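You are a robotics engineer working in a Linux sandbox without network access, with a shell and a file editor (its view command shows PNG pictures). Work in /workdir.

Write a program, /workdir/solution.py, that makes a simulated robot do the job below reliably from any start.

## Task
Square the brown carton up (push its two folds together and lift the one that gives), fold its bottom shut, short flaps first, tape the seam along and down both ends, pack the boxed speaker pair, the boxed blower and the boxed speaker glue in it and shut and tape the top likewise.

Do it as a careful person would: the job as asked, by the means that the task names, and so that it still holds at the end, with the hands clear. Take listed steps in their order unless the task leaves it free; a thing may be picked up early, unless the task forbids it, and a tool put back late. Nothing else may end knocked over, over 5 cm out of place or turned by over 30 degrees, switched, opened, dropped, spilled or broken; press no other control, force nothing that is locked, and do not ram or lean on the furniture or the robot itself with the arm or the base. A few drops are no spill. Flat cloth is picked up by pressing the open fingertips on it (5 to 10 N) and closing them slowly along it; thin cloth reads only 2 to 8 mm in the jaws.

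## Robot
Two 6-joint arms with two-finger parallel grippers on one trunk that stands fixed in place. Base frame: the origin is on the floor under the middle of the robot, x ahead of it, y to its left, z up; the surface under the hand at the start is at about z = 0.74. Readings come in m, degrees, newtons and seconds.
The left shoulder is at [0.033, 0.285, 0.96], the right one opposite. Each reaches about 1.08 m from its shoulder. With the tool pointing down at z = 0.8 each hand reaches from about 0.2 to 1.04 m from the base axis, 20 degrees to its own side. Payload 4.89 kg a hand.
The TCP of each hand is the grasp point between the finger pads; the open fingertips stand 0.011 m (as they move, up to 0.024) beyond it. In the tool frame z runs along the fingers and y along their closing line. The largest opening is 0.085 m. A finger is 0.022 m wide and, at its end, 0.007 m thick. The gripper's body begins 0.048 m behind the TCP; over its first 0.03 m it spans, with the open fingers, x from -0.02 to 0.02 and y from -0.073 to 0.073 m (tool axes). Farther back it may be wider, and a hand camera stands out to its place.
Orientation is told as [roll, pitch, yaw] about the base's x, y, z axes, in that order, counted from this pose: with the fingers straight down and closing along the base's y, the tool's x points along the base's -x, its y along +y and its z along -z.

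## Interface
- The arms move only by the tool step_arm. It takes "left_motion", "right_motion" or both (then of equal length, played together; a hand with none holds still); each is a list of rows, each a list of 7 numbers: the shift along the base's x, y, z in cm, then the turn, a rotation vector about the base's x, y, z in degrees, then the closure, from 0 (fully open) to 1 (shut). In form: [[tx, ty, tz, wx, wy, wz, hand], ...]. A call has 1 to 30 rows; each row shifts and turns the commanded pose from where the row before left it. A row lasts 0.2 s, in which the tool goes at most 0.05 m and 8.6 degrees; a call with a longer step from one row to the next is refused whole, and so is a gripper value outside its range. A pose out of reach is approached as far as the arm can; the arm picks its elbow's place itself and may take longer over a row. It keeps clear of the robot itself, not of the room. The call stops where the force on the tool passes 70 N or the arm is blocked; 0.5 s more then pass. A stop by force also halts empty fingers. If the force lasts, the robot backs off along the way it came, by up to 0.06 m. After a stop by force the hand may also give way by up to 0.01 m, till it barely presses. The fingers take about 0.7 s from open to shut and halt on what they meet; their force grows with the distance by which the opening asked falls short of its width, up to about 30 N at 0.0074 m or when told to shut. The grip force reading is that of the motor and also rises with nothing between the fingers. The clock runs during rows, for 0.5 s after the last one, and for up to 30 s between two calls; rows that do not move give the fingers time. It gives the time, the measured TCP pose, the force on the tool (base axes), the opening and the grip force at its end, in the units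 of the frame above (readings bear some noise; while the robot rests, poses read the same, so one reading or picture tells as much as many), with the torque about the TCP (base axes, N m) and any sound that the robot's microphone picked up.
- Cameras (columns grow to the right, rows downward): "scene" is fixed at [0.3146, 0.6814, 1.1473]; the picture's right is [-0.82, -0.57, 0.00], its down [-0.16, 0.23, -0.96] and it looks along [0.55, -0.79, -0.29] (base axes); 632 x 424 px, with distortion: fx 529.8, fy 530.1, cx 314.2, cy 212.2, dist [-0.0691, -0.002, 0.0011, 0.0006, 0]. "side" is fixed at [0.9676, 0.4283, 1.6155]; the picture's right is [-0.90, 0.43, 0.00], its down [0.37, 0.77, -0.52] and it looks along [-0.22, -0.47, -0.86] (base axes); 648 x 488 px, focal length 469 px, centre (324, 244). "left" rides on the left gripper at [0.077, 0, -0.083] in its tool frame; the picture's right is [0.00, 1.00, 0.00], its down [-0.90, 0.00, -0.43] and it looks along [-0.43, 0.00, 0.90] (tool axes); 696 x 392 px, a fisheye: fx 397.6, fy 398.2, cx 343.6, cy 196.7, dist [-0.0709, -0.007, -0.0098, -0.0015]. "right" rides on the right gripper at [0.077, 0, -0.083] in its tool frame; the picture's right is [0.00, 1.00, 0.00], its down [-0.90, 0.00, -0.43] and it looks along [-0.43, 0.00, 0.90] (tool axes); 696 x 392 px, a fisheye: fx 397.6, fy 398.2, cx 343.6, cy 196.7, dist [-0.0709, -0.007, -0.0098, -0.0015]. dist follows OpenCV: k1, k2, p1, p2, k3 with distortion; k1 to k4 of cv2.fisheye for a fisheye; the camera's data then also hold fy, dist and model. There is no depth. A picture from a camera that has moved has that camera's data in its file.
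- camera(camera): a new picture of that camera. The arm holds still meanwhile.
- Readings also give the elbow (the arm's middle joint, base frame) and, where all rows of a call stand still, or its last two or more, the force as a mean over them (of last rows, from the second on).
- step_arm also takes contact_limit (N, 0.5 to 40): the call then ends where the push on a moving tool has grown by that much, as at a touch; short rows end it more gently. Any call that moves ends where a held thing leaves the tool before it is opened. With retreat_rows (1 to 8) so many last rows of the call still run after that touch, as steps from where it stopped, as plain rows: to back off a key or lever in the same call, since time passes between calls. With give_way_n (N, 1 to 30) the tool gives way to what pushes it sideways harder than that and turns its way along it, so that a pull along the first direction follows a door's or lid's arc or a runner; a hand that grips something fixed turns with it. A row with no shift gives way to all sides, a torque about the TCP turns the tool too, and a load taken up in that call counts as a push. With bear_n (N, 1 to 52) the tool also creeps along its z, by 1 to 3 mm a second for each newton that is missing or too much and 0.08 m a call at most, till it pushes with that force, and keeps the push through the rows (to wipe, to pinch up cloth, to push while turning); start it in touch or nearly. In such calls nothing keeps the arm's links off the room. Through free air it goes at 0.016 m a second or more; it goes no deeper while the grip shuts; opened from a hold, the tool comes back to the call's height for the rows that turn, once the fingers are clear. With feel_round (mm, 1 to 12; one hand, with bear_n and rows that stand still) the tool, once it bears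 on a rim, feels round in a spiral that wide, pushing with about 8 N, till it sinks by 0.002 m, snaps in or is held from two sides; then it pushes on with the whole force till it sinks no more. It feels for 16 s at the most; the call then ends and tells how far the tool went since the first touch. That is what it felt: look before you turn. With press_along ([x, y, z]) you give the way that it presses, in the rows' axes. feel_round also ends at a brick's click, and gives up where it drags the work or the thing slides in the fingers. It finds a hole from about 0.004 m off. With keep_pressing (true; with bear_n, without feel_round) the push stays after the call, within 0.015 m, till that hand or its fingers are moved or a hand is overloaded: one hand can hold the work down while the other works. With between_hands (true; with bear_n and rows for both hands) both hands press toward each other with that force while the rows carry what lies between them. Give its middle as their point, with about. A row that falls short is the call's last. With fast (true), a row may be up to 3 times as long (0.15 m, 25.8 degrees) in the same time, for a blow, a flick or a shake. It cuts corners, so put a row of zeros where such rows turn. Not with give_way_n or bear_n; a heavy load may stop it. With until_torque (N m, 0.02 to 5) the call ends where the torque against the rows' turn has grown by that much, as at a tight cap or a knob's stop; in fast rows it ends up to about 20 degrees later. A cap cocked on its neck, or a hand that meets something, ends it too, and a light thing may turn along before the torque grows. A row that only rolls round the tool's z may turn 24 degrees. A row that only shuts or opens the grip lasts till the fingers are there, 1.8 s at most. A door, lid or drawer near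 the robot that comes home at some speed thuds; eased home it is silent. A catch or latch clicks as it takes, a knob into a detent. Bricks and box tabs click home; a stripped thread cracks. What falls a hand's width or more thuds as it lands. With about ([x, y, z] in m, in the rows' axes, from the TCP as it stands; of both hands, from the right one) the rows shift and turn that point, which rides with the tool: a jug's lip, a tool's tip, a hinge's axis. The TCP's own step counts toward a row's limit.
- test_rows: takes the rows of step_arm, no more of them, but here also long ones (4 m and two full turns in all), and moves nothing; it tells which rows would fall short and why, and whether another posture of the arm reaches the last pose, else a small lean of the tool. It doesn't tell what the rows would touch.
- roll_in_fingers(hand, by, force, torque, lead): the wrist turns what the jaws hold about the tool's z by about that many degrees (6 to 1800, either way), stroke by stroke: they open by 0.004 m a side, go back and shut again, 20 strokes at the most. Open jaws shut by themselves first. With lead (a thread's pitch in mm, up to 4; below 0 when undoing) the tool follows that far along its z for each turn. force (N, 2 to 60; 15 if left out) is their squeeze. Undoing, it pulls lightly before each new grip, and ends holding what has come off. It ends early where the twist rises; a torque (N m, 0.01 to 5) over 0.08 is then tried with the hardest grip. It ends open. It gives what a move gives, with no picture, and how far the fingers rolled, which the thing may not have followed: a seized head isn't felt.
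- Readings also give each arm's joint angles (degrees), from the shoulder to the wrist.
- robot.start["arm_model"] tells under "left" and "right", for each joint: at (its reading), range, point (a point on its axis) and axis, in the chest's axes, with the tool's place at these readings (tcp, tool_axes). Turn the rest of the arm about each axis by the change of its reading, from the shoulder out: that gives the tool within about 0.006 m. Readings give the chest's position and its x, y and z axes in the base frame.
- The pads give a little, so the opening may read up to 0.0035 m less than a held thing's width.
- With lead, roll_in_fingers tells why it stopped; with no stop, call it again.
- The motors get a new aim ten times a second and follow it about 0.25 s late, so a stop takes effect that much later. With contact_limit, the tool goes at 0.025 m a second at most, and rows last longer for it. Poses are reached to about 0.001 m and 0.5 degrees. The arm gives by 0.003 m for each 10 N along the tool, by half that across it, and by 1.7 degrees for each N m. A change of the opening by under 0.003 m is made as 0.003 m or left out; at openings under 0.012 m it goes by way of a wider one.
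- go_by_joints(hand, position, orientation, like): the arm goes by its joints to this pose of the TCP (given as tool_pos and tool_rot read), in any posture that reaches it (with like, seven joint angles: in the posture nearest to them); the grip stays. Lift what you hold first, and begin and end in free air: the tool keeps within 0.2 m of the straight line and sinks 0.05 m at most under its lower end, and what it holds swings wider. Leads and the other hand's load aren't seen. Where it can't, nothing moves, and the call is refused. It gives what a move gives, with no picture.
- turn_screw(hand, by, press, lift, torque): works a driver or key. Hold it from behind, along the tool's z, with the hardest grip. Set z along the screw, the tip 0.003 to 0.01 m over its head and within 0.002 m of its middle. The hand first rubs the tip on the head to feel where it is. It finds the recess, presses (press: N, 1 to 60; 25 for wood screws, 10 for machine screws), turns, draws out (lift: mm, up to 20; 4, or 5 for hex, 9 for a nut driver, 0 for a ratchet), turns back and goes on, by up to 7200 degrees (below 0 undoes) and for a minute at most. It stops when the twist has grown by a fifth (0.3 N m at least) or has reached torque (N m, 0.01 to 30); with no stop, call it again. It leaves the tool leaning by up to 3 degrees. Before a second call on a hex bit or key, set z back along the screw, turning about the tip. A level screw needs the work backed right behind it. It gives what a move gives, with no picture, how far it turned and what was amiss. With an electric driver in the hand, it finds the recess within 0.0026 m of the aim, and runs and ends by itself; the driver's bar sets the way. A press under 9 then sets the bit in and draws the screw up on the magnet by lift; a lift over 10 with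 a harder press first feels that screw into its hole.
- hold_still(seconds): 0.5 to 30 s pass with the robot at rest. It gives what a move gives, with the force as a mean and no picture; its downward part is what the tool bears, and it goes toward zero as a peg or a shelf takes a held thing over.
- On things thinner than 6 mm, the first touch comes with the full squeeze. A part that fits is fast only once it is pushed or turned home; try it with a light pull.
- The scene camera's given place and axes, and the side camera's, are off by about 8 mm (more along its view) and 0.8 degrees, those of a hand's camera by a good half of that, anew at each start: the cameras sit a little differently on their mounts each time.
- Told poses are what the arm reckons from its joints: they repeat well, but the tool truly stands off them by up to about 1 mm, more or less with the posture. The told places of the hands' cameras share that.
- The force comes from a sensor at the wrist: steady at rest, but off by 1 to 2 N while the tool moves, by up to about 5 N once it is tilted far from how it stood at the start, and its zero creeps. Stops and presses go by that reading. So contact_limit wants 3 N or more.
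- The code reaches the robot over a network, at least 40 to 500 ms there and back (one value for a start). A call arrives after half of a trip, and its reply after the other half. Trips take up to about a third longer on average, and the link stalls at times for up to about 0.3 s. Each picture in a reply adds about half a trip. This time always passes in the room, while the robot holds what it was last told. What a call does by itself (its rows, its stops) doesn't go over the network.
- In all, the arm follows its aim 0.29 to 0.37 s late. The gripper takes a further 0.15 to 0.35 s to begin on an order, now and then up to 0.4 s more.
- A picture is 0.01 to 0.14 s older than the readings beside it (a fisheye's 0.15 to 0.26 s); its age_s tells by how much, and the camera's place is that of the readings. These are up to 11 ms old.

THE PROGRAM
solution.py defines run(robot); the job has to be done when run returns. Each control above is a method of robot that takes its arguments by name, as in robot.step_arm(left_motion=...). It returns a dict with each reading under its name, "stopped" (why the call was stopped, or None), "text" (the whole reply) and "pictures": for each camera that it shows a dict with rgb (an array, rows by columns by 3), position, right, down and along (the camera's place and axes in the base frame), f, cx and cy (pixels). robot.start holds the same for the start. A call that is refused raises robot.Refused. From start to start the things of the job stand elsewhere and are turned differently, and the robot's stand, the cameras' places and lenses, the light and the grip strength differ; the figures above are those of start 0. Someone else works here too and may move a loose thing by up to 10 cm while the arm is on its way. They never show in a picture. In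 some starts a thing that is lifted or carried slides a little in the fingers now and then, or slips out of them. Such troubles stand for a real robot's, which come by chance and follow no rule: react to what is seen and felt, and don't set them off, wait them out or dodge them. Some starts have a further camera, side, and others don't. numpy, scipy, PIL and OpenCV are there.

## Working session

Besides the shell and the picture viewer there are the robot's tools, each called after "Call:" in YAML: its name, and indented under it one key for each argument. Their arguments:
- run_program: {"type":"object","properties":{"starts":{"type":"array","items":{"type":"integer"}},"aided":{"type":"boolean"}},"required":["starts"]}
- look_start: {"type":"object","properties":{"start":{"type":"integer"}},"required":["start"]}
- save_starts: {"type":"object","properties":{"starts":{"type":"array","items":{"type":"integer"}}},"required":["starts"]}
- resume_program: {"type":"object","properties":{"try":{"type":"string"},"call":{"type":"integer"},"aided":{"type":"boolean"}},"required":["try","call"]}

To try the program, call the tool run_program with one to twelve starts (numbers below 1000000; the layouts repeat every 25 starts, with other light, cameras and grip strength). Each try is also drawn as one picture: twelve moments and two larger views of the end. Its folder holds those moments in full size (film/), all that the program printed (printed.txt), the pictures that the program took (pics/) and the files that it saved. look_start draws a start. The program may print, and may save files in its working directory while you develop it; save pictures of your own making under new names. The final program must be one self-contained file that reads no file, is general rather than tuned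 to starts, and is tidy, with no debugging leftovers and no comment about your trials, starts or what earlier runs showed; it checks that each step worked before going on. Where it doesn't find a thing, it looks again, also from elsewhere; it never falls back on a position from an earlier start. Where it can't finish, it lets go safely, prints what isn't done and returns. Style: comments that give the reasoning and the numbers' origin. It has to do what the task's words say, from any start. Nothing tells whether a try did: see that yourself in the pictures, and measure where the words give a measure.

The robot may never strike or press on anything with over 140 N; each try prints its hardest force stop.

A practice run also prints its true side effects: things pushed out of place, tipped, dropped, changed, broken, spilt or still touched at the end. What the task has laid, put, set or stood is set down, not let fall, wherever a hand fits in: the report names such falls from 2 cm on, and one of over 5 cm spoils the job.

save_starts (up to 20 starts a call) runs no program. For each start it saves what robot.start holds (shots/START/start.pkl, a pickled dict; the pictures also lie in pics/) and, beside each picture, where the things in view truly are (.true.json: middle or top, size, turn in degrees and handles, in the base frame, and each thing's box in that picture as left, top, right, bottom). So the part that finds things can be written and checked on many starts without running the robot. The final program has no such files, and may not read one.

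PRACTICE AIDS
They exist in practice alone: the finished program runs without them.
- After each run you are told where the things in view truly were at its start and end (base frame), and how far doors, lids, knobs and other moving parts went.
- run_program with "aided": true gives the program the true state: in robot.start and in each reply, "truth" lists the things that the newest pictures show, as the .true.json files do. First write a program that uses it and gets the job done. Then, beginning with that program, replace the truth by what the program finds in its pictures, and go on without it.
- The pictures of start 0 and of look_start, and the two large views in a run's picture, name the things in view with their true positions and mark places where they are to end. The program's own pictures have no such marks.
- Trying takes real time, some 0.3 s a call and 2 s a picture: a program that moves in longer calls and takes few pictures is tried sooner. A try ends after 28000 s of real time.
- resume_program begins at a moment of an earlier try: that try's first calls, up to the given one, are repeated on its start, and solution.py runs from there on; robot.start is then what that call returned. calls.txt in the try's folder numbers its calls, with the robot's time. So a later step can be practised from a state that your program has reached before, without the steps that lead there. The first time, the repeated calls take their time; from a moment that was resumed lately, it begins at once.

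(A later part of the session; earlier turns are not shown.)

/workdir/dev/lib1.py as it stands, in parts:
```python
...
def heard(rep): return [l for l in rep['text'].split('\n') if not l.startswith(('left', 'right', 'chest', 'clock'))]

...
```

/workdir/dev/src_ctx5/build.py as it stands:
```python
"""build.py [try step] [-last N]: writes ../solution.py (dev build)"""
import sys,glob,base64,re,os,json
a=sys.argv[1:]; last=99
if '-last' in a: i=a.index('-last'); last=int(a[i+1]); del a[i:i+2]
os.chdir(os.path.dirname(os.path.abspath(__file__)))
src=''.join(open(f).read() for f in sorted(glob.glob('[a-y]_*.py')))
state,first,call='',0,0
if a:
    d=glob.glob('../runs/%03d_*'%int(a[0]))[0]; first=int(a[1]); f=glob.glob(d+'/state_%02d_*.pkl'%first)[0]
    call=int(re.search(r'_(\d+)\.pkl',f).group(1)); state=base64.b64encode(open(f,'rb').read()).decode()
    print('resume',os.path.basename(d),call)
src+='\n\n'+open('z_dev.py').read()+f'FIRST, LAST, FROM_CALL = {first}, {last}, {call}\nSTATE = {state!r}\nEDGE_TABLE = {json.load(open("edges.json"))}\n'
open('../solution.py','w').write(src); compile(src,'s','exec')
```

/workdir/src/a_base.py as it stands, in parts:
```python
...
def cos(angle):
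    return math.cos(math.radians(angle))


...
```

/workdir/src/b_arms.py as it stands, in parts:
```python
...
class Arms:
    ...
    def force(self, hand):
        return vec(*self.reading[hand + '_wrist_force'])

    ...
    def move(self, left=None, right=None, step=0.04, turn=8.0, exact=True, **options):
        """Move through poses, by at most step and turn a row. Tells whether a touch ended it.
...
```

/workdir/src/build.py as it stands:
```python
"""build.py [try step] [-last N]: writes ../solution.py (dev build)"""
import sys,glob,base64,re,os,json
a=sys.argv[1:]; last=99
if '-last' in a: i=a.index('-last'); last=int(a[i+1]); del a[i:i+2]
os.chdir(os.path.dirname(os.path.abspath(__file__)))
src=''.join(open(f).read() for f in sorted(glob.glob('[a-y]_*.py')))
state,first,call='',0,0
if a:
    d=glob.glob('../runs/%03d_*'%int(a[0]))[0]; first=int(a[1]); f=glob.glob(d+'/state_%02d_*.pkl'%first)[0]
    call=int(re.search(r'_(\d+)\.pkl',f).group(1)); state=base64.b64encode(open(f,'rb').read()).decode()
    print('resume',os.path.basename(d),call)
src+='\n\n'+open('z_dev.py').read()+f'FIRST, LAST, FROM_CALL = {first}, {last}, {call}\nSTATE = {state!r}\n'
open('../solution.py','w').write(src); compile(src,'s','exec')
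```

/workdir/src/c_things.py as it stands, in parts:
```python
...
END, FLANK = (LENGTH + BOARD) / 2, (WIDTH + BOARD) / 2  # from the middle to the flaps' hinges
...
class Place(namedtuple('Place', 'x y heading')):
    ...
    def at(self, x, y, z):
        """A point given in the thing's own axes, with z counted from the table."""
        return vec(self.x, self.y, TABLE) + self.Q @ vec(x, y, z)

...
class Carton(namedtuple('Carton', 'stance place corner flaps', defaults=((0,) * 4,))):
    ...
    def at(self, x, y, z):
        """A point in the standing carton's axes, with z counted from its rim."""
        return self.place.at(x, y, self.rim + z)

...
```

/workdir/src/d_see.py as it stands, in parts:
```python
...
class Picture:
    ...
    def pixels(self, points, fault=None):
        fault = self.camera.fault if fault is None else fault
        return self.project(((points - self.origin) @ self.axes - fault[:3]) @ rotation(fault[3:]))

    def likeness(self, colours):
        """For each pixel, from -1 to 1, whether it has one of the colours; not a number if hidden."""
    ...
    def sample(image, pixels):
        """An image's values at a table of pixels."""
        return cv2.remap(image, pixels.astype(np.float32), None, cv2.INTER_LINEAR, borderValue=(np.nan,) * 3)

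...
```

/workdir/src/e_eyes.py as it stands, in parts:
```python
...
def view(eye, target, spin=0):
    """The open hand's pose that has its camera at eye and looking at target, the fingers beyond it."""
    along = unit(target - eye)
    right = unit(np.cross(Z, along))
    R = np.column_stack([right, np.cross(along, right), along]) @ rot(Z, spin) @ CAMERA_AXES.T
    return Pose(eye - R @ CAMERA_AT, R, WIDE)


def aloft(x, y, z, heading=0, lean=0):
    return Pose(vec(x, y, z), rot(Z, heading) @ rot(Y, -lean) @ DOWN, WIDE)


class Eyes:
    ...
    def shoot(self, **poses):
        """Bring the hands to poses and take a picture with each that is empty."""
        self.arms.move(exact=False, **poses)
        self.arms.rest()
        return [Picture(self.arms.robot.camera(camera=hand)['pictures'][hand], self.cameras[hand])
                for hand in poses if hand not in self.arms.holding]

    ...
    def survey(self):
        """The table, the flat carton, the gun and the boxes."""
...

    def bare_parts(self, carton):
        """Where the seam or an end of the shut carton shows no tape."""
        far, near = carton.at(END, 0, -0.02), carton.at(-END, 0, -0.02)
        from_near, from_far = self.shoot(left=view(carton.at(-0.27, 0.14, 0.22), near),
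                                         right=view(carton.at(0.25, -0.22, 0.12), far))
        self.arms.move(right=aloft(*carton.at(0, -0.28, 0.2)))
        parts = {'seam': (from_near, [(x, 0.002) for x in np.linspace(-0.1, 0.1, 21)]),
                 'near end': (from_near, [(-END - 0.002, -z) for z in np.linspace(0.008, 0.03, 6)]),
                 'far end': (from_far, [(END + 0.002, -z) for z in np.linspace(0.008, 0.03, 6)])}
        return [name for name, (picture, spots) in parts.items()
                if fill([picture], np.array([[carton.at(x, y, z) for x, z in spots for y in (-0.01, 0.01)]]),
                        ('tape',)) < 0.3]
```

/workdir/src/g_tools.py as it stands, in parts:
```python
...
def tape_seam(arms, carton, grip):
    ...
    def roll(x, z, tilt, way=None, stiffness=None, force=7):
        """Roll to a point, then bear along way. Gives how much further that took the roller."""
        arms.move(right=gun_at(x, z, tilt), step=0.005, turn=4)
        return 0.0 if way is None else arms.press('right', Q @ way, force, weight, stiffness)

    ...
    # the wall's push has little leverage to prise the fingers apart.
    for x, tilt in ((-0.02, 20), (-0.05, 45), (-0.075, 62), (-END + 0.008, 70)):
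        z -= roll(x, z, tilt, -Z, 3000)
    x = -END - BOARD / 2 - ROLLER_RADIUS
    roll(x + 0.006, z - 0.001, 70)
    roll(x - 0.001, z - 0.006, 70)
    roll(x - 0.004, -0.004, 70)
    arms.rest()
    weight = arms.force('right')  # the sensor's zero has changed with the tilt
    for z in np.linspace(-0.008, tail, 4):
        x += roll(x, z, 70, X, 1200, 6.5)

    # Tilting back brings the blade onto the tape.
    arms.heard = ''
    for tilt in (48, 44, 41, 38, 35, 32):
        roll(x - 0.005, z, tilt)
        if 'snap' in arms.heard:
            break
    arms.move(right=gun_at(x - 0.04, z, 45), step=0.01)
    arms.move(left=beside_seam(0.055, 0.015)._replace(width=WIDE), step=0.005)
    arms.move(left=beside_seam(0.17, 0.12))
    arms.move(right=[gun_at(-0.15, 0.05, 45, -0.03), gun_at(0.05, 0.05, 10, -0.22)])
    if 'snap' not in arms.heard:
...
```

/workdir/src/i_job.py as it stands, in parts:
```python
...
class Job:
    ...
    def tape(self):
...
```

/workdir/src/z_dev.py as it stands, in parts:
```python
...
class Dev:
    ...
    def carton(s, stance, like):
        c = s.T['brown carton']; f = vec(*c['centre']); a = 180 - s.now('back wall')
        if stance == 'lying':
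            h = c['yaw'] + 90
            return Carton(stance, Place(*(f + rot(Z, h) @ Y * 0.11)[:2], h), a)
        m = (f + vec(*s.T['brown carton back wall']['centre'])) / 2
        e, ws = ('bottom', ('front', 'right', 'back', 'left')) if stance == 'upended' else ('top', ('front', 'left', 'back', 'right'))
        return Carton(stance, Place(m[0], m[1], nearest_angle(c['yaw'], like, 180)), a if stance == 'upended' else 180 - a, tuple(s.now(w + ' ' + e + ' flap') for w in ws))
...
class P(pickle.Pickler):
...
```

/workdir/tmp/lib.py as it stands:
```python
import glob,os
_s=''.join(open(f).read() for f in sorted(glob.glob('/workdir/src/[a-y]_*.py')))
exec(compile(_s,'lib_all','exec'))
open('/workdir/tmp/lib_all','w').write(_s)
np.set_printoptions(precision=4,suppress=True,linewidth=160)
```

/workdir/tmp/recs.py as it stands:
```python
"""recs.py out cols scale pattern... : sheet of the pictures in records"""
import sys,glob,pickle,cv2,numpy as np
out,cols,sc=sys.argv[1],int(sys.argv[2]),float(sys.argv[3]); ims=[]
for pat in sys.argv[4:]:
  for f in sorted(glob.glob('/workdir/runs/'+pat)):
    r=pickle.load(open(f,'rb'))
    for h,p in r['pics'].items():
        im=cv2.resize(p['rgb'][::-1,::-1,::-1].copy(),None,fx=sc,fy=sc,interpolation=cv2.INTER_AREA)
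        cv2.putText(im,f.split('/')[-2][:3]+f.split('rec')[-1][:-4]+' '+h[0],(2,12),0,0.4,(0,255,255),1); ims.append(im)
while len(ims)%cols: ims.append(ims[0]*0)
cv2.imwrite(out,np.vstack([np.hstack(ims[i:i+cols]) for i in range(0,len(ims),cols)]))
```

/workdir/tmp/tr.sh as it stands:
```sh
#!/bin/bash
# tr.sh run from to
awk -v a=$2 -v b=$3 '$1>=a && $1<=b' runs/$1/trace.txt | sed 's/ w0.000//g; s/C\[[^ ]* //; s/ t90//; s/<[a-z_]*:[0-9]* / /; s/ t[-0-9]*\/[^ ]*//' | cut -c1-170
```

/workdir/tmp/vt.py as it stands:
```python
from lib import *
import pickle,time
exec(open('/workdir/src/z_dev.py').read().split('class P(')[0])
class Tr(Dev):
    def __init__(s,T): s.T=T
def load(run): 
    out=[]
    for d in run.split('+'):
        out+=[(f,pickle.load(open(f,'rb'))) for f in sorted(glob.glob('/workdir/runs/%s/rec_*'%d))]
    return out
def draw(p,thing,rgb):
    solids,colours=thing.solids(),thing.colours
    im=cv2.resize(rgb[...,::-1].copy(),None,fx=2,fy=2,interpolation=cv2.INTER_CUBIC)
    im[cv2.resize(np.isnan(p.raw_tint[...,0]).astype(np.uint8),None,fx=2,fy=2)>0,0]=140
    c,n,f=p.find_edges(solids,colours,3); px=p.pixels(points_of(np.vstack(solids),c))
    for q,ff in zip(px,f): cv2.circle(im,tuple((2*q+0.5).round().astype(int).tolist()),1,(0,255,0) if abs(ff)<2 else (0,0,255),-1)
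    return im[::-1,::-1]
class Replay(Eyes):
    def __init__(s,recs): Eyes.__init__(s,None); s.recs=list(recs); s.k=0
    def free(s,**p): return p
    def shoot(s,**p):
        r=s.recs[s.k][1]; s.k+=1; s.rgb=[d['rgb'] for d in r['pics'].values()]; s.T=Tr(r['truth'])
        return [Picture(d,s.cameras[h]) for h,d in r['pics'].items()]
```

Call:
run_program:
  starts: [3,7]
  aided: true

```text
start 3: the program ran to its end; ended at 1068 s after 520 calls; force stops 0; side effects: none; picture: runs/050_start3/film.png
truly, at the start (base frame, m): brown carton middle [0.795, -0.225, 0.742], turned -90.0 degrees; boxed speaker pair middle [0.978, -0.008, 0.755], turned 20.0 degrees; brown carton inside top [0.75, -0.225, 0.818], turned -90.0 degrees; boxed blower middle [0.757, 0.099, 0.755], turned 148.0 degrees; boxed speaker glue middle [0.656, -0.025, 0.758], turned 168.0 degrees; brown carton back bottom flap middle [0.706, -0.375, 0.751], turned to 0.0 degrees (shut 90.0, open 0.0); brown carton right bottom flap middle [0.71, -0.41, 0.744], turned to -0.0 degrees (shut 90.0, open 0.0); brown carton front bottom flap middle [0.706, -0.225, 0.742], turned to 0.0 degrees (shut 90.0, open 0.0); brown carton left bottom flap middle [0.71, -0.19, 0.748], turned to 0.0 degrees (shut 90.0, open 0.0); brown carton back wall middle [0.795, -0.375, 0.751], turned to 178.0 degrees (shut 90.0, open 0.0); brown carton right wall middle [0.795, -0.41, 0.744], turned to 2.0 degrees (shut 90.0, open 0.0); brown carton left wall middle [0.795, -0.19, 0.748], turned to 2.0 degrees (shut 90.0, open 0.0); brown carton back top flap middle [0.884, -0.375, 0.751], turned to 0.0 degrees (shut 90.0, open 0.0)
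truly, at the end (base frame, m): brown carton middle [0.67, -0.139, 0.792], turned 157.0 degrees; boxed speaker pair middle [0.714, -0.073, 0.762], turned -24.0 degrees; brown carton inside top [0.7, -0.068, 0.748], turned 157.0 degrees; boxed blower middle [0.701, -0.069, 0.792], turned 156.0 degrees; boxed speaker glue middle [0.765, -0.096, 0.795], turned 157.0 degrees; brown carton right top flap middle [0.63, -0.036, 0.838], turned to 91.1 degrees (shut 90.0, open 0.0); brown carton right wall middle [0.595, -0.023, 0.792], turned to 87.5 degrees (shut 90.0, open 0.0); brown carton back top flap middle [0.71, -0.03, 0.843], turned to 90.3 degrees (shut 90.0, open 0.0); brown carton front top flap middle [0.685, -0.104, 0.843], turned to 90.2 degrees (shut 90.0, open 0.0); brown carton back wall middle [0.725, 0.005, 0.792], turned to 92.5 degrees (shut 90.0, open 0.0); brown carton right bottom flap middle [0.63, -0.036, 0.745], turned to 89.7 degrees (shut 90.0, open 0.0); brown carton left top flap middle [0.765, -0.098, 0.839], turned to 90.0 degrees (shut 90.0, open 0.0); brown carton back bottom flap middle [0.71, -0.03, 0.742], turned to 90.0 degrees (shut 90.0, open 0.0); brown carton front bottom flap middle [0.685, -0.104, 0.742], turned to 90.0 degrees (shut 90.0, open 0.0); brown carton left wall middle [0.8, -0.111, 0.792], turned to 87.5 degrees (shut 90.0, open 0.0); brown carton left bottom flap middle [0.765, -0.098, 0.745], turned to 89.7 degrees (shut 90.0, open 0.0)
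truly, parts that move: brown carton back bottom flap turns from 90 (shut) to 0 (open) degrees: 0 at the start, -0.9 to 90.5 on the way, 90 at the end; brown carton right bottom flap turns from 90 (shut) to 0 (open) degrees: -0 at the start, -0 to 99.8 on the way, 89.7 at the end; brown carton front bottom flap turns from 90 (shut) to 0 (open) degrees: 0 at the start, -1.5 to 90.3 on the way, 90 at the end; brown carton left bottom flap turns from 90 (shut) to 0 (open) degrees: 0 at the start, 0 to 164.7 on the way, 89.7 at the end; brown carton back wall turns from 90 (shut) to 0 (open) degrees: 178 at the start, 45 to 178 on the way, 92.5 at the end; brown carton right wall turns from 90 (shut) to 0 (open) degrees: 2 at the start, 2 to 135 on the way, 87.5 at the end; brown carton left wall turns from 90 (shut) to 0 (open) degrees: 2 at the start, 2 to 135 on the way, 87.5 at the end; brown carton back top flap turns from 90 (shut) to 0 (open) degrees: 0 at the start, -0.2 to 90.4 on the way, 90.3 at the end
[22] table (0 0.600 0.340) C (0.796 -0.115 0.001) G (0.810 -0.645 10.2)
[197] grip tape gun (-0.053 -0.018 0.023 39.1) was (-0.054 -0.018 0.028 33) true (-0.053 -0.018 0.025 39.3)
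[520] 0@0 1@22 2@76 3@116 4@143 5@151 6@186 7@273 8@308 9@381 10@389 11@428 DONE t=1067 C[0.67,-0.139,0.792] y157 t90 a88 b90/90/90/90 t90/90/90/91

start 7: the program ran to its end; ended at 1063 s after 523 calls; force stops 0; side effects: none; picture: runs/050_start7/film.png
truly, at the start (base frame, m): brown carton middle [0.866, -0.131, 0.742], turned -110.0 degrees; boxed speaker pair middle [0.934, 0.086, 0.755], turned -71.0 degrees; brown carton inside top [0.824, -0.115, 0.818], turned -110.0 degrees; boxed blower middle [0.823, 0.25, 0.755], turned -127.0 degrees; boxed speaker glue middle [1.086, 0.201, 0.758], turned 176.0 degrees; brown carton right bottom flap middle [0.722, -0.275, 0.744], turned to -0.0 degrees (shut 90.0, open 0.0); brown carton back bottom flap middle [0.731, -0.241, 0.751], turned to 0.0 degrees (shut 90.0, open 0.0); brown carton right wall middle [0.802, -0.305, 0.744], turned to 2.0 degrees (shut 90.0, open 0.0); brown carton back wall middle [0.814, -0.272, 0.751], turned to 178.0 degrees (shut 90.0, open 0.0); brown carton front bottom flap middle [0.783, -0.1, 0.742], turned to 0.0 degrees (shut 90.0, open 0.0); brown carton left bottom flap middle [0.799, -0.069, 0.748], turned to 0.0 degrees (shut 90.0, open 0.0); brown carton right top flap middle [0.882, -0.334, 0.744], turned to -0.0 degrees (shut 90.0, open 0.0)
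truly, at the end (base frame, m): brown carton middle [0.714, -0.135, 0.792], turned 157.0 degrees; boxed speaker pair middle [0.757, -0.072, 0.762], turned -24.0 degrees; brown carton inside top [0.744, -0.065, 0.748], turned 157.0 degrees; boxed blower middle [0.743, -0.064, 0.792], turned 157.0 degrees; boxed speaker glue middle [0.809, -0.092, 0.795], turned 157.0 degrees; brown carton right top flap middle [0.674, -0.033, 0.839], turned to 90.0 degrees (shut 90.0, open 0.0); brown carton right wall middle [0.639, -0.019, 0.792], turned to 87.5 degrees (shut 90.0, open 0.0); brown carton back top flap middle [0.754, -0.027, 0.843], turned to 90.3 degrees (shut 90.0, open 0.0); brown carton front top flap middle [0.729, -0.1, 0.843], turned to 90.2 degrees (shut 90.0, open 0.0); brown carton back wall middle [0.769, 0.008, 0.792], turned to 92.5 degrees (shut 90.0, open 0.0); brown carton right bottom flap middle [0.674, -0.033, 0.745], turned to 89.7 degrees (shut 90.0, open 0.0); brown carton left top flap middle [0.808, -0.094, 0.839], turned to 90.0 degrees (shut 90.0, open 0.0); brown carton back bottom flap middle [0.754, -0.027, 0.742], turned to 90.0 degrees (shut 90.0, open 0.0); brown carton front bottom flap middle [0.729, -0.1, 0.742], turned to 90.0 degrees (shut 90.0, open 0.0); brown carton left wall middle [0.844, -0.108, 0.792], turned to 87.5 degrees (shut 90.0, open 0.0); brown carton left bottom flap middle [0.808, -0.094, 0.745], turned to 89.7 degrees (shut 90.0, open 0.0)
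truly, parts that move: brown carton right bottom flap turns from 90 (shut) to 0 (open) degrees: -0 at the start, -0.4 to 98 on the way, 89.7 at the end; brown carton back bottom flap turns from 90 (shut) to 0 (open) degrees: 0 at the start, -1.1 to 90.3 on the way, 90 at the end; brown carton right wall turns from 90 (shut) to 0 (open) degrees: 2 at the start, 2 to 135 on the way, 87.5 at the end; brown carton back wall turns from 90 (shut) to 0 (open) degrees: 178 at the start, 45 to 178 on the way, 92.5 at the end; brown carton front bottom flap turns from 90 (shut) to 0 (open) degrees: 0 at the start, -1.5 to 90.3 on the way, 90 at the end; brown carton left bottom flap turns from 90 (shut) to 0 (open) degrees: 0 at the start, -0.4 to 160.4 on the way, 89.7 at the end; brown carton right top flap turns from 90 (shut) to 0 (open) degrees: -0 at the start, -0 to 161.4 on the way, 90 at the end; brown carton back top flap turns from 90 (shut) to 0 (open) degrees: 0 at the start, 0 to 90.3 on the way, 90.3 at the end
[22] table (-2 0.650 0.520) C (0.905 -0.029 -20.2) G (0.984 -0.482 5.2)
[25] find speaker pair (speaker pair (0.938 0.087 -71.3) 0.000) calls 3 OFF (4.2 1.048 -0.331)
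[191] grip tape gun (-0.054 -0.018 0.026 41.7) was (-0.054 -0.018 0.028 33) true (-0.055 -0.018 0.027 41.7)
[345] grip blower (0.015 0.000 0.030 -5.1) was (0.012 0.000 0.028 0)
[439] grip tape gun (-0.055 -0.018 0.026 41.8) was (-0.054 -0.018 0.028 33) true (-0.055 -0.017 0.027 41.8)
[523] 0@0 1@22 2@61 3@111 4@137 5@145 6@180 7@275 8@311 9@384 10@392 11@428 DONE t=1063 C[0.714,-0.135,0.792] y157 t90 a88 b90/90/90/90 t90/90/90/90
```

```bash
cd /workdir; bash tmp/tr.sh 050_start7 238 262 | cut -c1-110; python tmp/recs.py tmp/s.png 4 0.6 '050_start*/rec_*bare*' '050_start7/rec_*box_grip*'
```

```text
238 roll:1269 R p[0.46,0.044,1.021] F[-3,0,1] w0.022 o[-2,0,20] y-19 a87 b90/90/90/90  
239 roll:1269 R p[0.456,0.046,1.015] F[1,-1,-4] w0.022 o[-2,0,20] y-19 a87 b90/90/90/90  
240 roll:1269 R p[0.453,0.047,1.011] F[2,-1,-4] w0.022 o[-2,0,21] y-19 a87 b90/90/90/90  
242 roll:1269 R p[0.456,0.045,1.006] F[0,-1,-5] w0.022 o[-2,0,21] y-19 a87 b90/90/90/90  
243 press:302 R p[0.459,0.045,1.007] F[-4,0,-4] w0.022 o[-1,0,20] y-19 a87 b90/90/90/90  heard: rip
244 roll:1269 R p[0.459,0.044,0.995] F[-4,0,-3] w0.022 o[-2,0,20] y-19 a87 b90/90/90/90  heard: rip
245 roll:1269 R p[0.459,0.045,0.983] F[-4,0,-4] w0.022 o[-2,0,21] y-19 a87 b90/90/90/90  
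246 roll:1269 R p[0.459,0.045,0.97] F[-3,0,-4] w0.022 o[-2,0,20] y-19 a87 b90/90/90/90  heard: rip
247 roll:1269 R p[0.503,0.029,1.028] F[1,0,-5] w0.022 o[-2,0,21] y-19 a87 b90/90/90/90  
248 roll:1269 R p[0.513,0.025,1.036] F[1,-1,-5] w0.022 o[-2,0,21] y-19 a87 b90/90/90/90  
249 roll:1269 R p[0.521,0.022,1.041] F[1,-1,-5] w0.022 o[-1,-1,20] y-19 a87 b90/90/90/90  
250 roll:1269 R p[0.529,0.019,1.047] F[1,0,-4] w0.022 o[-2,0,21] y-19 a87 b90/90/90/90  
251 roll:1269 R p[0.538,0.017,1.052] F[0,0,-4] w0.022 o[-1,0,20] y-19 a87 b90/90/90/90  
252 roll:1269 R p[0.548,0.014,1.055] F[-1,1,-4] w0.022 o[-1,0,20] y-19 a87 b90/90/90/90  heard: snap
253 tape_seam:1311 R p[0.478,0.038,1.034] F[2,-1,-4] w0.022 o[0,0,20] y-19 a87 b90/90/90/90  
254 tape_seam:1312 L p[0.756,-0.002,0.952] F[0,0,0] w0.085 o[2,-1,-4] y-19 a87 b90/90/90/90  
255 tape_seam:1313 L p[0.794,0.106,1.057] F[-1,0,0] w0.080 o[2,-2,-4] y-19 a87 b90/90/90/90  
256 tape_seam:1314 R p[0.711,-0.276,1.164] F[1,0,-4] w0.022 y-19 a87 b90/90/90/90  
257 shoot:821<shoot2:1653 L p[0.712,-0.153,1.141] F[0,-1,0] w0.085 R p[0.661,-0.4,1.02] F[1,0,-5] w0.022 y-19 
260 gun_grip:907 L p[0.659,0.15,1.153] F[-1,0,0] w0.085 o[1,0,-4] y-19 a87 b90/90/90/90  
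261 carry:1196 R p[0.932,-0.506,0.934] F[1,-1,-4] w0.022 y-19 a87 b90/90/90/90  
262 put_back:1213 R p[0.933,-0.506,0.805] F[1,0,-4] w0.022 y-19 a87 b90/90/90/90  
```

View /workdir/tmp/s.png

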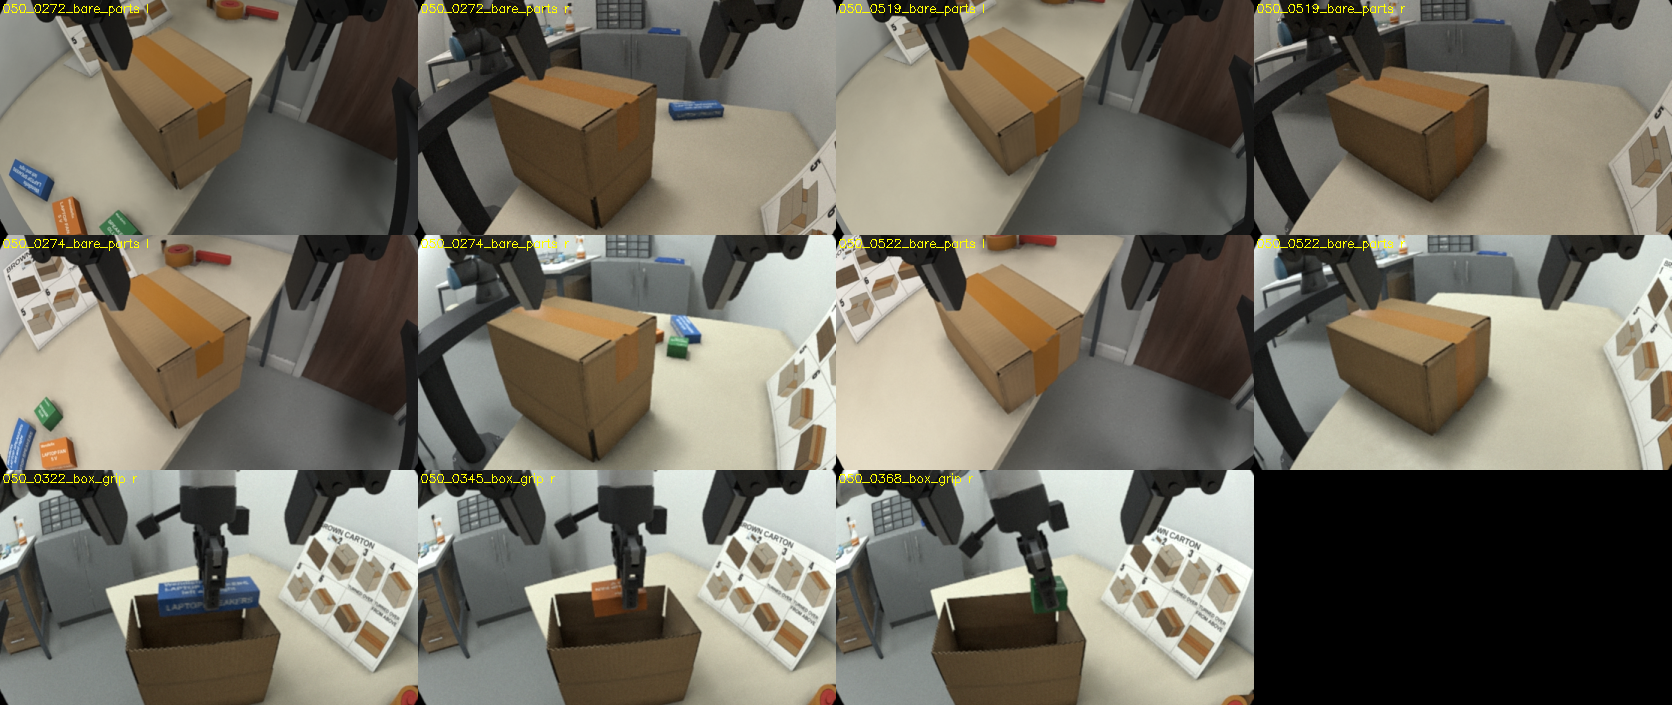

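```bash
cd /workdir; for r in 050_start3 050_start7; do grep -B7 snap runs/$r/trace.txt | awk '{print $1,$2,$4,$5,$6,$NF}' | grep -c "roll" ; grep -B6 snap runs/$r/trace.txt | awk '{print $1,$4,$5,$6,$NF}'; done
python - <<'E'
s=open('/workdir/src/g_tools.py').read()
s=s.replace("for tilt in (48, 44, 41, 38, 35, 32):","for tilt in range(40, 21, -3):")
open('/workdir/src/g_tools.py','w').write(s)
s=open('/workdir/src/e_eyes.py').read()
a=s.index('    def bare_parts(')
s=s[:a]+'''    def bare_parts(self, carton):
        """Where the seam or an end of the shut carton shows no tape."""
        pictures = self.shoot(left=view(carton.at(-0.27, 0.1, 0.24), carton.at(-0.02, 0, 0)),
                              right=view(carton.at(0.25, -0.22, 0.12), carton.at(END, 0, -0.02)))
        self.arms.move(right=aloft(*carton.at(0, -0.28, 0.2)))

        def taped(picture, xs, zs):
            spots = np.array([[carton.at(x, y, z) for x in xs for z in zs] for y in (-0.008, 0.008)])
            return np.mean(picture.sample(picture.likeness(('tape',)), picture.pixels(spots)) > 0) > 0.85

        down = np.linspace(-0.01, -0.03, 6)
        parts = {'the seam': taped(pictures[0], np.linspace(-0.1, 0.1, 41), [0.002]),
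                 'the near end': taped(pictures[0], [-END - 0.002], down),
                 'the far end': taped(pictures[1], [END + 0.002], down)}
        return [name for name in parts if not parts[name]]


'''
open('/workdir/src/e_eyes.py','w').write(s)
E
cd tmp; cat > t3.py <<'E'
from vt import *
import sys
for run in sys.argv[1:]:
    recs=load(run); E=Replay(recs); E.survey()
    for k,(f,r) in enumerate(recs):
        if r['tag']!='bare_parts': continue
        E.k=k; P=E.shoot(); c=E.T.carton('upended' if E.T.T['brown carton']['centre'][2]>0.83 else 'upright',-22)
        for p,x,z in ((P[0],0,0.002),(P[0],-END-0.002,-0.02),(P[1],END+0.002,-0.02)):
            pts=np.array([[c.at(x,y,z) for y in (0,0.01,-0.01,0.04,-0.04)]]); print(f[-20:-15],(p.sample(p.raw_tint,p.pixels(pts))-p.camera.table_tint)[0].round(2).tolist())
E
python t3.py 050_start3 050_start7; cd ..; python src/build.py
```

```text
16
244 p[0.424,0.05,0.982] F[-1,-2,-3] w0.022 rip
245 p[0.424,0.049,0.97] F[0,-1,-4] w0.022 t1/0/2/-0
246 p[0.424,0.049,0.97] F[-2,-1,-3] w0.022 t1/0/2/-0
247 p[0.469,0.033,1.026] F[5,-3,-5] w0.022 t1/0/2/-0
248 p[0.479,0.03,1.035] F[4,-3,-5] w0.022 t1/0/2/-0
249 p[0.487,0.027,1.041] F[5,-3,-5] w0.022 t1/0/2/-0
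250 p[0.496,0.024,1.046] F[5,-2,-5] w0.022 snap
--    --
491 p[0.426,0.051,0.924] F[0,-2,-4] w0.022 rip
492 p[0.426,0.051,0.912] F[0,-2,-4] w0.022 t90/90/90/91
493 p[0.426,0.051,0.9] F[0,-2,-4] w0.022 rip
494 p[0.469,0.032,0.956] F[5,-4,-6] w0.022 t90/90/90/91
495 p[0.479,0.028,0.964] F[5,-3,-5] w0.022 t90/90/90/91
496 p[0.487,0.025,0.97] F[5,-3,-6] w0.022 t90/90/90/91
497 p[0.495,0.021,0.975] F[4,-2,-6] w0.022 snap
16
246 p[0.459,0.045,0.97] F[-3,0,-4] w0.022 rip
247 p[0.503,0.029,1.028] F[1,0,-5] w0.022 t2/0/2/-0
248 p[0.513,0.025,1.036] F[1,-1,-5] w0.022 t2/0/2/-0
249 p[0.521,0.022,1.041] F[1,-1,-5] w0.022 t2/0/2/-0
250 p[0.529,0.019,1.047] F[1,0,-4] w0.022 t2/0/2/-0
251 p[0.538,0.017,1.052] F[0,0,-4] w0.022 t2/0/2/-0
252 p[0.548,0.014,1.055] F[-1,1,-4] w0.022 snap
--    --
494 p[0.47,0.058,0.934] F[-6,2,-4] w0.022 t90/90/90/90
495 p[0.47,0.058,0.922] F[-4,0,-4] w0.022 rip
496 p[0.471,0.057,0.922] F[-6,1,-3] w0.023 t90/90/90/90
497 p[0.471,0.057,0.922] F[-4,1,-3] w0.023 t90/90/90/90
498 p[0.47,0.057,0.91] F[-4,1,-4] w0.023 rip
499 p[0.471,0.057,0.898] F[-4,1,-4] w0.023 t90/90/90/90
500 p[0.513,0.039,0.955] F[1,-1,-5] w0.022 rip
501 p[0.488,0.049,0.961] F[1,0,-4] w0.022 t90/90/90/90
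502 p[0.761,-0.01,0.878] F[0,0,0] w0.085 t90/90/90/90
503 p[0.806,0.095,0.983] F[0,0,0] w0.080 t90/90/90/90
504 p[0.698,-0.281,1.092] F[1,1,-4] w0.022 snap
_0272 [[1.1100000143051147, 0.36000001430511475], [1.090000033378601, 0.3700000047683716], [1.1299999952316284, 0.3700000047683716], [0.36000001430511475, 0.15000000596046448], [0.3400000035762787, 0.14000000059604645]]
_0272 [[1.149999976158142, 0.3799999952316284], [1.149999976158142, 0.3799999952316284], [1.1200000047683716, 0.3799999952316284], [0.3799999952316284, 0.17000000178813934], [0.3700000047683716, 0.1599999964237213]]
_0272 [[0.800000011920929, 0.3400000035762787], [0.800000011920929, 0.33000001311302185], [0.800000011920929, 0.33000001311302185], [0.5, 0.18000000715255737], [0.5, 0.20999999344348907]]
_0519 [[1.100000023841858, 0.3700000047683716], [1.090000033378601, 0.3700000047683716], [1.1299999952316284, 0.3700000047683716], [0.3499999940395355, 0.15000000596046448], [0.3400000035762787, 0.14000000059604645]]
_0519 [[1.0700000524520874, 0.3700000047683716], [1.0499999523162842, 0.3700000047683716], [1.0499999523162842, 0.3700000047683716], [0.3700000047683716, 0.1599999964237213], [0.36000001430511475, 0.1599999964237213]]
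_0519 [[0.7200000286102295, 0.30000001192092896], [0.7599999904632568, 0.3199999928474426], [0.7699999809265137, 0.30000001192092896], [0.5299999713897705, 0.20000000298023224], [0.5099999904632568, 0.20999999344348907]]
_0274 [[1.0700000524520874, 0.3499999940395355], [1.059999942779541, 0.3499999940395355], [1.1100000143051147, 0.3499999940395355], [0.3499999940395355, 0.14000000059604645], [0.33000001311302185, 0.14000000059604645]]
_0274 [[1.1399999856948853, 0.38999998569488525], [1.159999966621399, 0.3799999952316284], [1.1200000047683716, 0.3799999952316284], [0.3700000047683716, 0.1599999964237213], [0.3499999940395355, 0.1599999964237213]]
_0274 [[0.7900000214576721, 0.33000001311302185], [0.7599999904632568, 0.33000001311302185], [0.7599999904632568, 0.3400000035762787], [0.46000000834465027, 0.18000000715255737], [0.5, 0.20000000298023224]]
_0522 [[1.0399999618530273, 0.3499999940395355], [1.0499999523162842, 0.3499999940395355], [1.0800000429153442, 0.3499999940395355], [0.33000001311302185, 0.12999999523162842], [0.33000001311302185, 0.12999999523162842]]
_0522 [[1.059999942779541, 0.3799999952316284], [1.0299999713897705, 0.3700000047683716], [1.0199999809265137, 0.3700000047683716], [0.3499999940395355, 0.1599999964237213], [0.3499999940395355, 0.1599999964237213]]
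_0522 [[0.699999988079071, 0.3100000023841858], [0.699999988079071, 0.3199999928474426], [0.7300000190734863, 0.3199999928474426], [0.47999998927116394, 0.20999999344348907], [0.47999998927116394, 0.20000000298023224]]
```

```bash
cd /workdir; bash tmp/tr.sh 050_start7 480 510 | cut -c1-130; python - <<'E'
import pickle,glob,cv2,numpy as np
ims=[]
for f in sorted(glob.glob('/workdir/runs/050_start7/rec_05[0-2]*')):
    r=pickle.load(open(f,'rb'))
    for h,p in r['pics'].items(): ims.append(cv2.resize(p['rgb'][::-1,::-1,::-1][60:360,150:550],None,fx=1.4,fy=1.4,interpolation=cv2.INTER_CUBIC))
while len(ims)%3: ims.append(ims[0]*0)
cv2.imwrite('/workdir/tmp/s.png',np.vstack([np.hstack(ims[i:i+3]) for i in range(0,len(ims),3)]))
E
```

```text
480 roll:1269 R p[0.59,0.006,1.016] F[2,-1,1] w0.022 o[-3,-2,20] y156 a88 b90/90/90/90  heard: rip
481 press:302 R p[0.59,0.006,1.016] F[2,-2,0] w0.022 o[-3,-2,20] y156 a88 b90/90/90/90  
482 press:302 R p[0.59,0.006,1.016] F[1,-1,3] w0.022 o[-3,-3,19] y156 a88 b90/90/90/90  
483 roll:1269 R p[0.527,0.033,0.973] F[1,-2,1] w0.022 o[-3,-2,19] y156 a88 b90/90/90/90  heard: rip, rip
484 press:302 R p[0.527,0.033,0.973] F[2,-2,1] w0.022 o[-3,-2,20] y156 a88 b90/90/90/90  
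485 press:302 R p[0.527,0.033,0.972] F[1,-2,2] w0.022 o[-3,-2,19] y156 a88 b90/90/90/90  
486 roll:1269 R p[0.487,0.051,0.949] F[1,-2,1] w0.022 o[-2,-2,19] y156 a88 b90/90/90/90  heard: rip
487 press:302 R p[0.487,0.051,0.948] F[0,-1,2] w0.022 o[-3,-2,19] y156 a88 b90/90/90/90  
488 roll:1269 R p[0.471,0.058,0.947] F[-3,1,0] w0.022 o[-2,-3,19] y156 a88 b90/90/90/90  
489 roll:1269 R p[0.467,0.059,0.94] F[1,-2,-4] w0.022 o[-3,-2,20] y156 a88 b90/90/90/90  
490 roll:1269 R p[0.464,0.06,0.938] F[2,-2,-5] w0.022 o[-3,-2,20] y156 a88 b90/90/90/90  
492 roll:1269 R p[0.467,0.059,0.934] F[0,-1,-4] w0.022 o[-2,-2,20] y156 a88 b90/90/90/90  
493 press:302 R p[0.47,0.058,0.934] F[-3,1,-4] w0.022 o[-2,-2,19] y156 a88 b90/90/90/90  heard: rip
494 press:302 R p[0.47,0.058,0.934] F[-6,2,-4] w0.022 o[-2,-2,20] y156 a88 b90/90/90/90  
495 roll:1269 R p[0.47,0.058,0.922] F[-4,0,-4] w0.022 o[-2,-2,20] y156 a88 b90/90/90/90  heard: rip
496 press:302 R p[0.471,0.057,0.922] F[-6,1,-3] w0.023 o[-2,-2,19] y157 a88 b90/90/90/90  
497 press:302 R p[0.471,0.057,0.922] F[-4,1,-3] w0.023 o[-2,-2,19] y157 a88 b90/90/90/90  
498 roll:1269 R p[0.47,0.057,0.91] F[-4,1,-4] w0.023 o[-2,-2,19] y157 a88 b90/90/90/90  heard: rip
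499 roll:1269 R p[0.471,0.057,0.898] F[-4,1,-4] w0.023 o[-2,-2,20] y157 a88 b90/90/90/90  
500 roll:1269 R p[0.513,0.039,0.955] F[1,-1,-5] w0.022 o[-2,-2,20] y157 a88 b90/90/90/90  heard: snap, rip
501 tape_seam:1311 R p[0.488,0.049,0.961] F[1,0,-4] w0.022 o[-2,-2,20] y157 a88 b90/90/90/90  
502 tape_seam:1312 L p[0.761,-0.01,0.878] F[0,0,0] w0.085 o[1,0,-4] y157 a88 b90/90/90/90  
503 tape_seam:1313 L p[0.806,0.095,0.983] F[0,0,0] w0.080 o[1,0,-4] y157 a88 b90/90/90/90  
504 tape_seam:1314 R p[0.698,-0.281,1.092] F[1,1,-4] w0.022 y157 a88 b90/90/90/90  heard: snap
505 shoot:821<shoot2:1653 L p[0.712,-0.15,1.14] F[-1,-1,0] w0.085 R p[0.661,-0.399,1.018] F[1,0,-4] w0.022 y157 a88 b90/90/90/90  
508 gun_grip:907 L p[0.659,0.152,1.153] F[0,0,0] w0.085 o[1,1,-4] y157 a88 b90/90/90/90  
509 carry:1196 R p[0.933,-0.505,0.934] F[1,0,-4] w0.022 y157 a88 b90/90/90/90  
510 put_back:1213 R p[0.933,-0.505,0.803] F[1,-1,-4] w0.022 y157 a88 b90/90/90/90  
```

View /workdir/tmp/s.png

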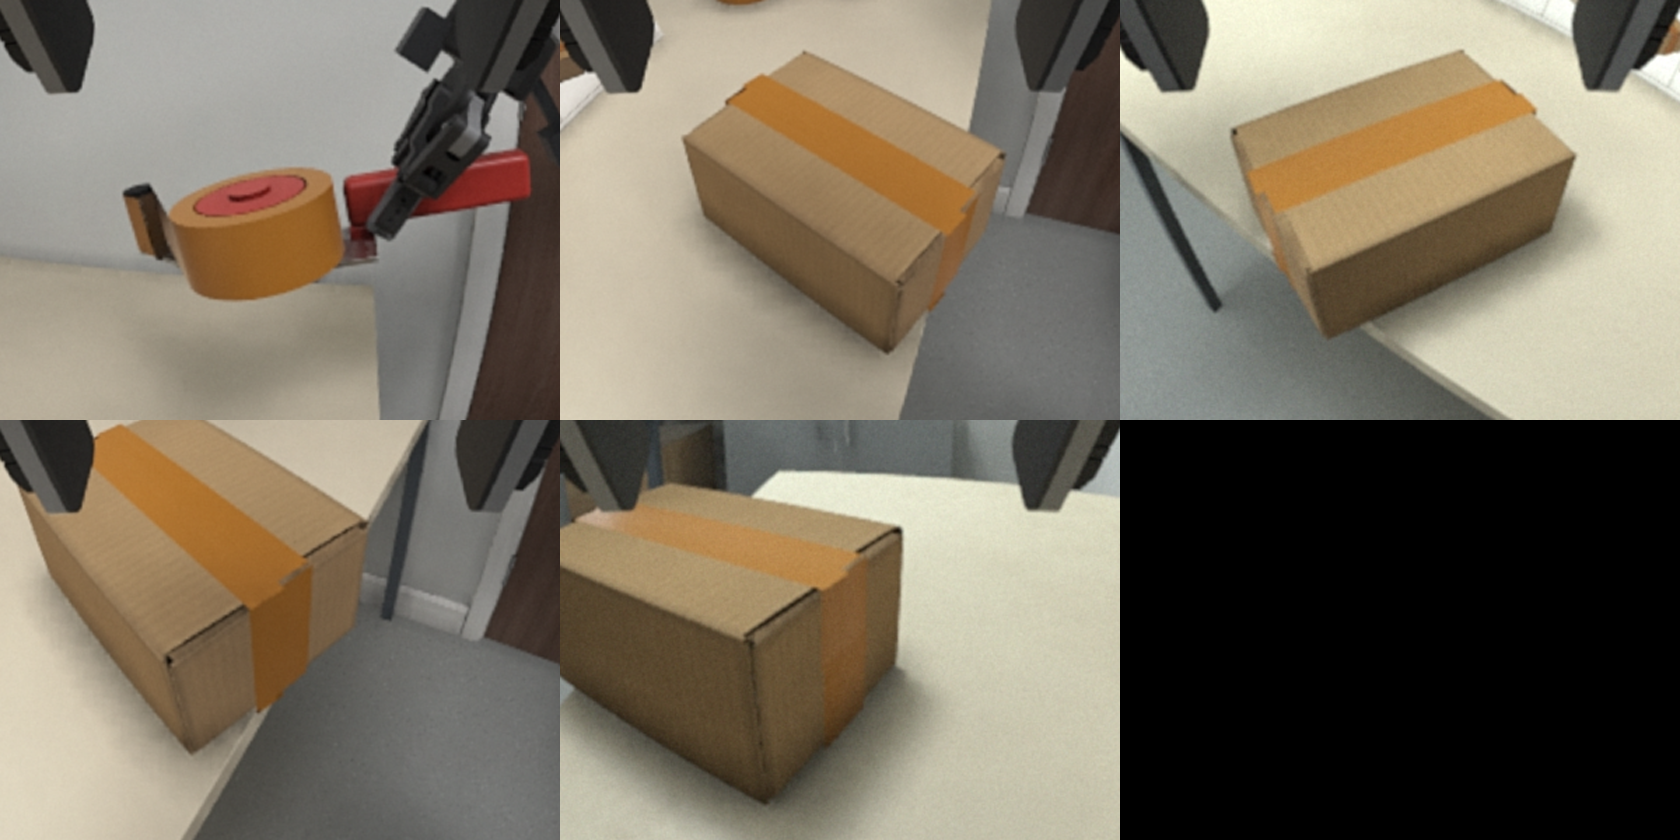

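```bash
cd /workdir/tmp; cat > t4.py <<'E'
from vt import *
import sys
ims=[]
for run in sys.argv[1:]:
    recs=load(run); E=Replay(recs); E.survey()
    for k,(f,r) in enumerate(recs):
        if r['tag']!='bare_parts': continue
        E.k=k; P=E.shoot(); c=E.T.carton('upended' if E.T.T['brown carton']['centre'][2]>0.83 else 'upright',-22)
        for p,rgb,s in zip(P,E.rgb,(-1,1)):
            pts=np.array([[c.at(s*(END+0.0015)+y*cos(c.corner),y,z) for y in np.arange(-0.05,0.05,0.0005)] for z in np.arange(0.01,-0.115,-0.0005)])
            im=np.nan_to_num(p.sample(rgb[...,::-1].astype(np.float32),p.pixels(pts))); im=np.clip(im*130/im.mean(),0,255).astype(np.uint8)
            for z in range(0,111,10): cv2.line(im,(0,20+2*z),(12 if z%50 else 30,20+2*z),(255,255,255),1)
            cv2.putText(im,f[-20:-15]+(' near' if s<0 else ' far'),(40,12),0,0.45,(255,255,0),1); ims.append(im)
while len(ims)%8: ims.append(ims[0]*0)
out=np.vstack([np.hstack(ims[i:i+8]) for i in range(0,len(ims),8)])
cv2.imwrite('s.png',out)
E
python t4.py 050_start3 050_start7; python - <<'E'
import cv2,numpy as np,pickle
a=cv2.imread('/workdir/tmp/s.png'); r=pickle.load(open(__import__('glob').glob('/workdir/runs/050_start7/rec_0322*')[0],'rb'))
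b=r['pics']['right']['rgb'][::-1,::-1,::-1][70:350,440:696]; b=cv2.resize(b,None,fx=2.5,fy=2.5,interpolation=cv2.INTER_CUBIC)
c=np.zeros((b.shape[0],a.shape[1],3),np.uint8); c[:,:b.shape[1]]=b
cv2.imwrite('/workdir/tmp/s.png',np.vstack([a,c]))
E
```

```text
(no output)
```

View /workdir/tmp/s.png

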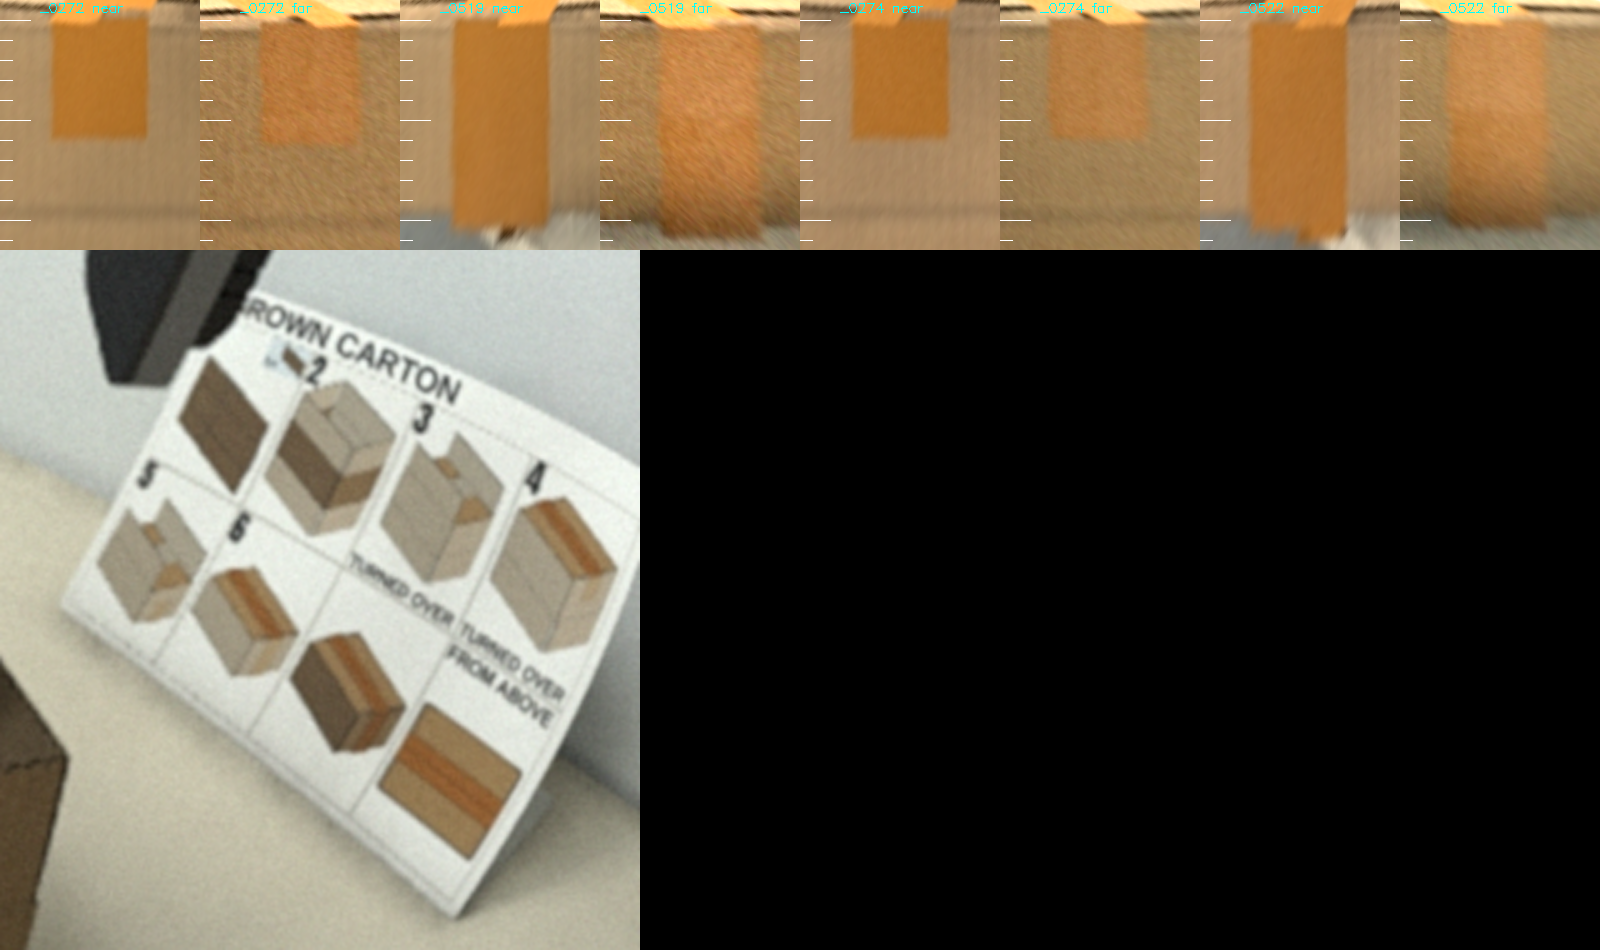

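```bash
cd /workdir; python - <<'E'
s=open('/workdir/src/g_tools.py').read()
s=s.replace('''    weight = arms.force('right')  # the sensor's zero has changed with the tilt
    for z in np.linspace(-0.008, tail, 4):
        x += roll(x, z, 70, X, 1200, 6.5)
''','''    weight, arms.heard = arms.force('right'), ''  # the sensor's zero has changed with the tilt
    # The grip gives, so the tail is measured by ear: the roll rips for every 2 cm, and three rips
    # take it halfway down the wall. Further down it would run onto the other seam's tail.
    for z in (-0.008, -0.018, *np.arange(-0.026, -0.048, -0.004)):
        x += roll(x, z, 70, X, 1200, 6.5)
        if z < -0.02 and arms.heard.count('rip') >= 3:
            break
''')
open('/workdir/src/g_tools.py','w').write(s)
s=open('/workdir/src/e_eyes.py').read()
a=s.index('        def taped(picture'); b=s.index('        down = np.linspace')
s=s[:a]+'''        def taped(picture, xs, zs):
            """Shade strengthens the card's tint too, so the middle is compared with the card beside it."""
            spots = np.array([[carton.at(x, y, z) for x in xs for z in zs] for y in (-0.008, 0.008, -0.05, 0.05)])
            tint = picture.sample(picture.raw_tint, picture.pixels(spots)).sum(-1)
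            return np.mean(tint[:2] > np.nanmedian(tint[2:]) + 0.15) > 0.85

'''+s[b:]
s=s.replace("down = np.linspace(-0.01, -0.03, 6)","down = np.linspace(-0.01, -0.036, 14)")
open('/workdir/src/e_eyes.py','w').write(s)
E
python src/build.py
```

```text
(no output)
```

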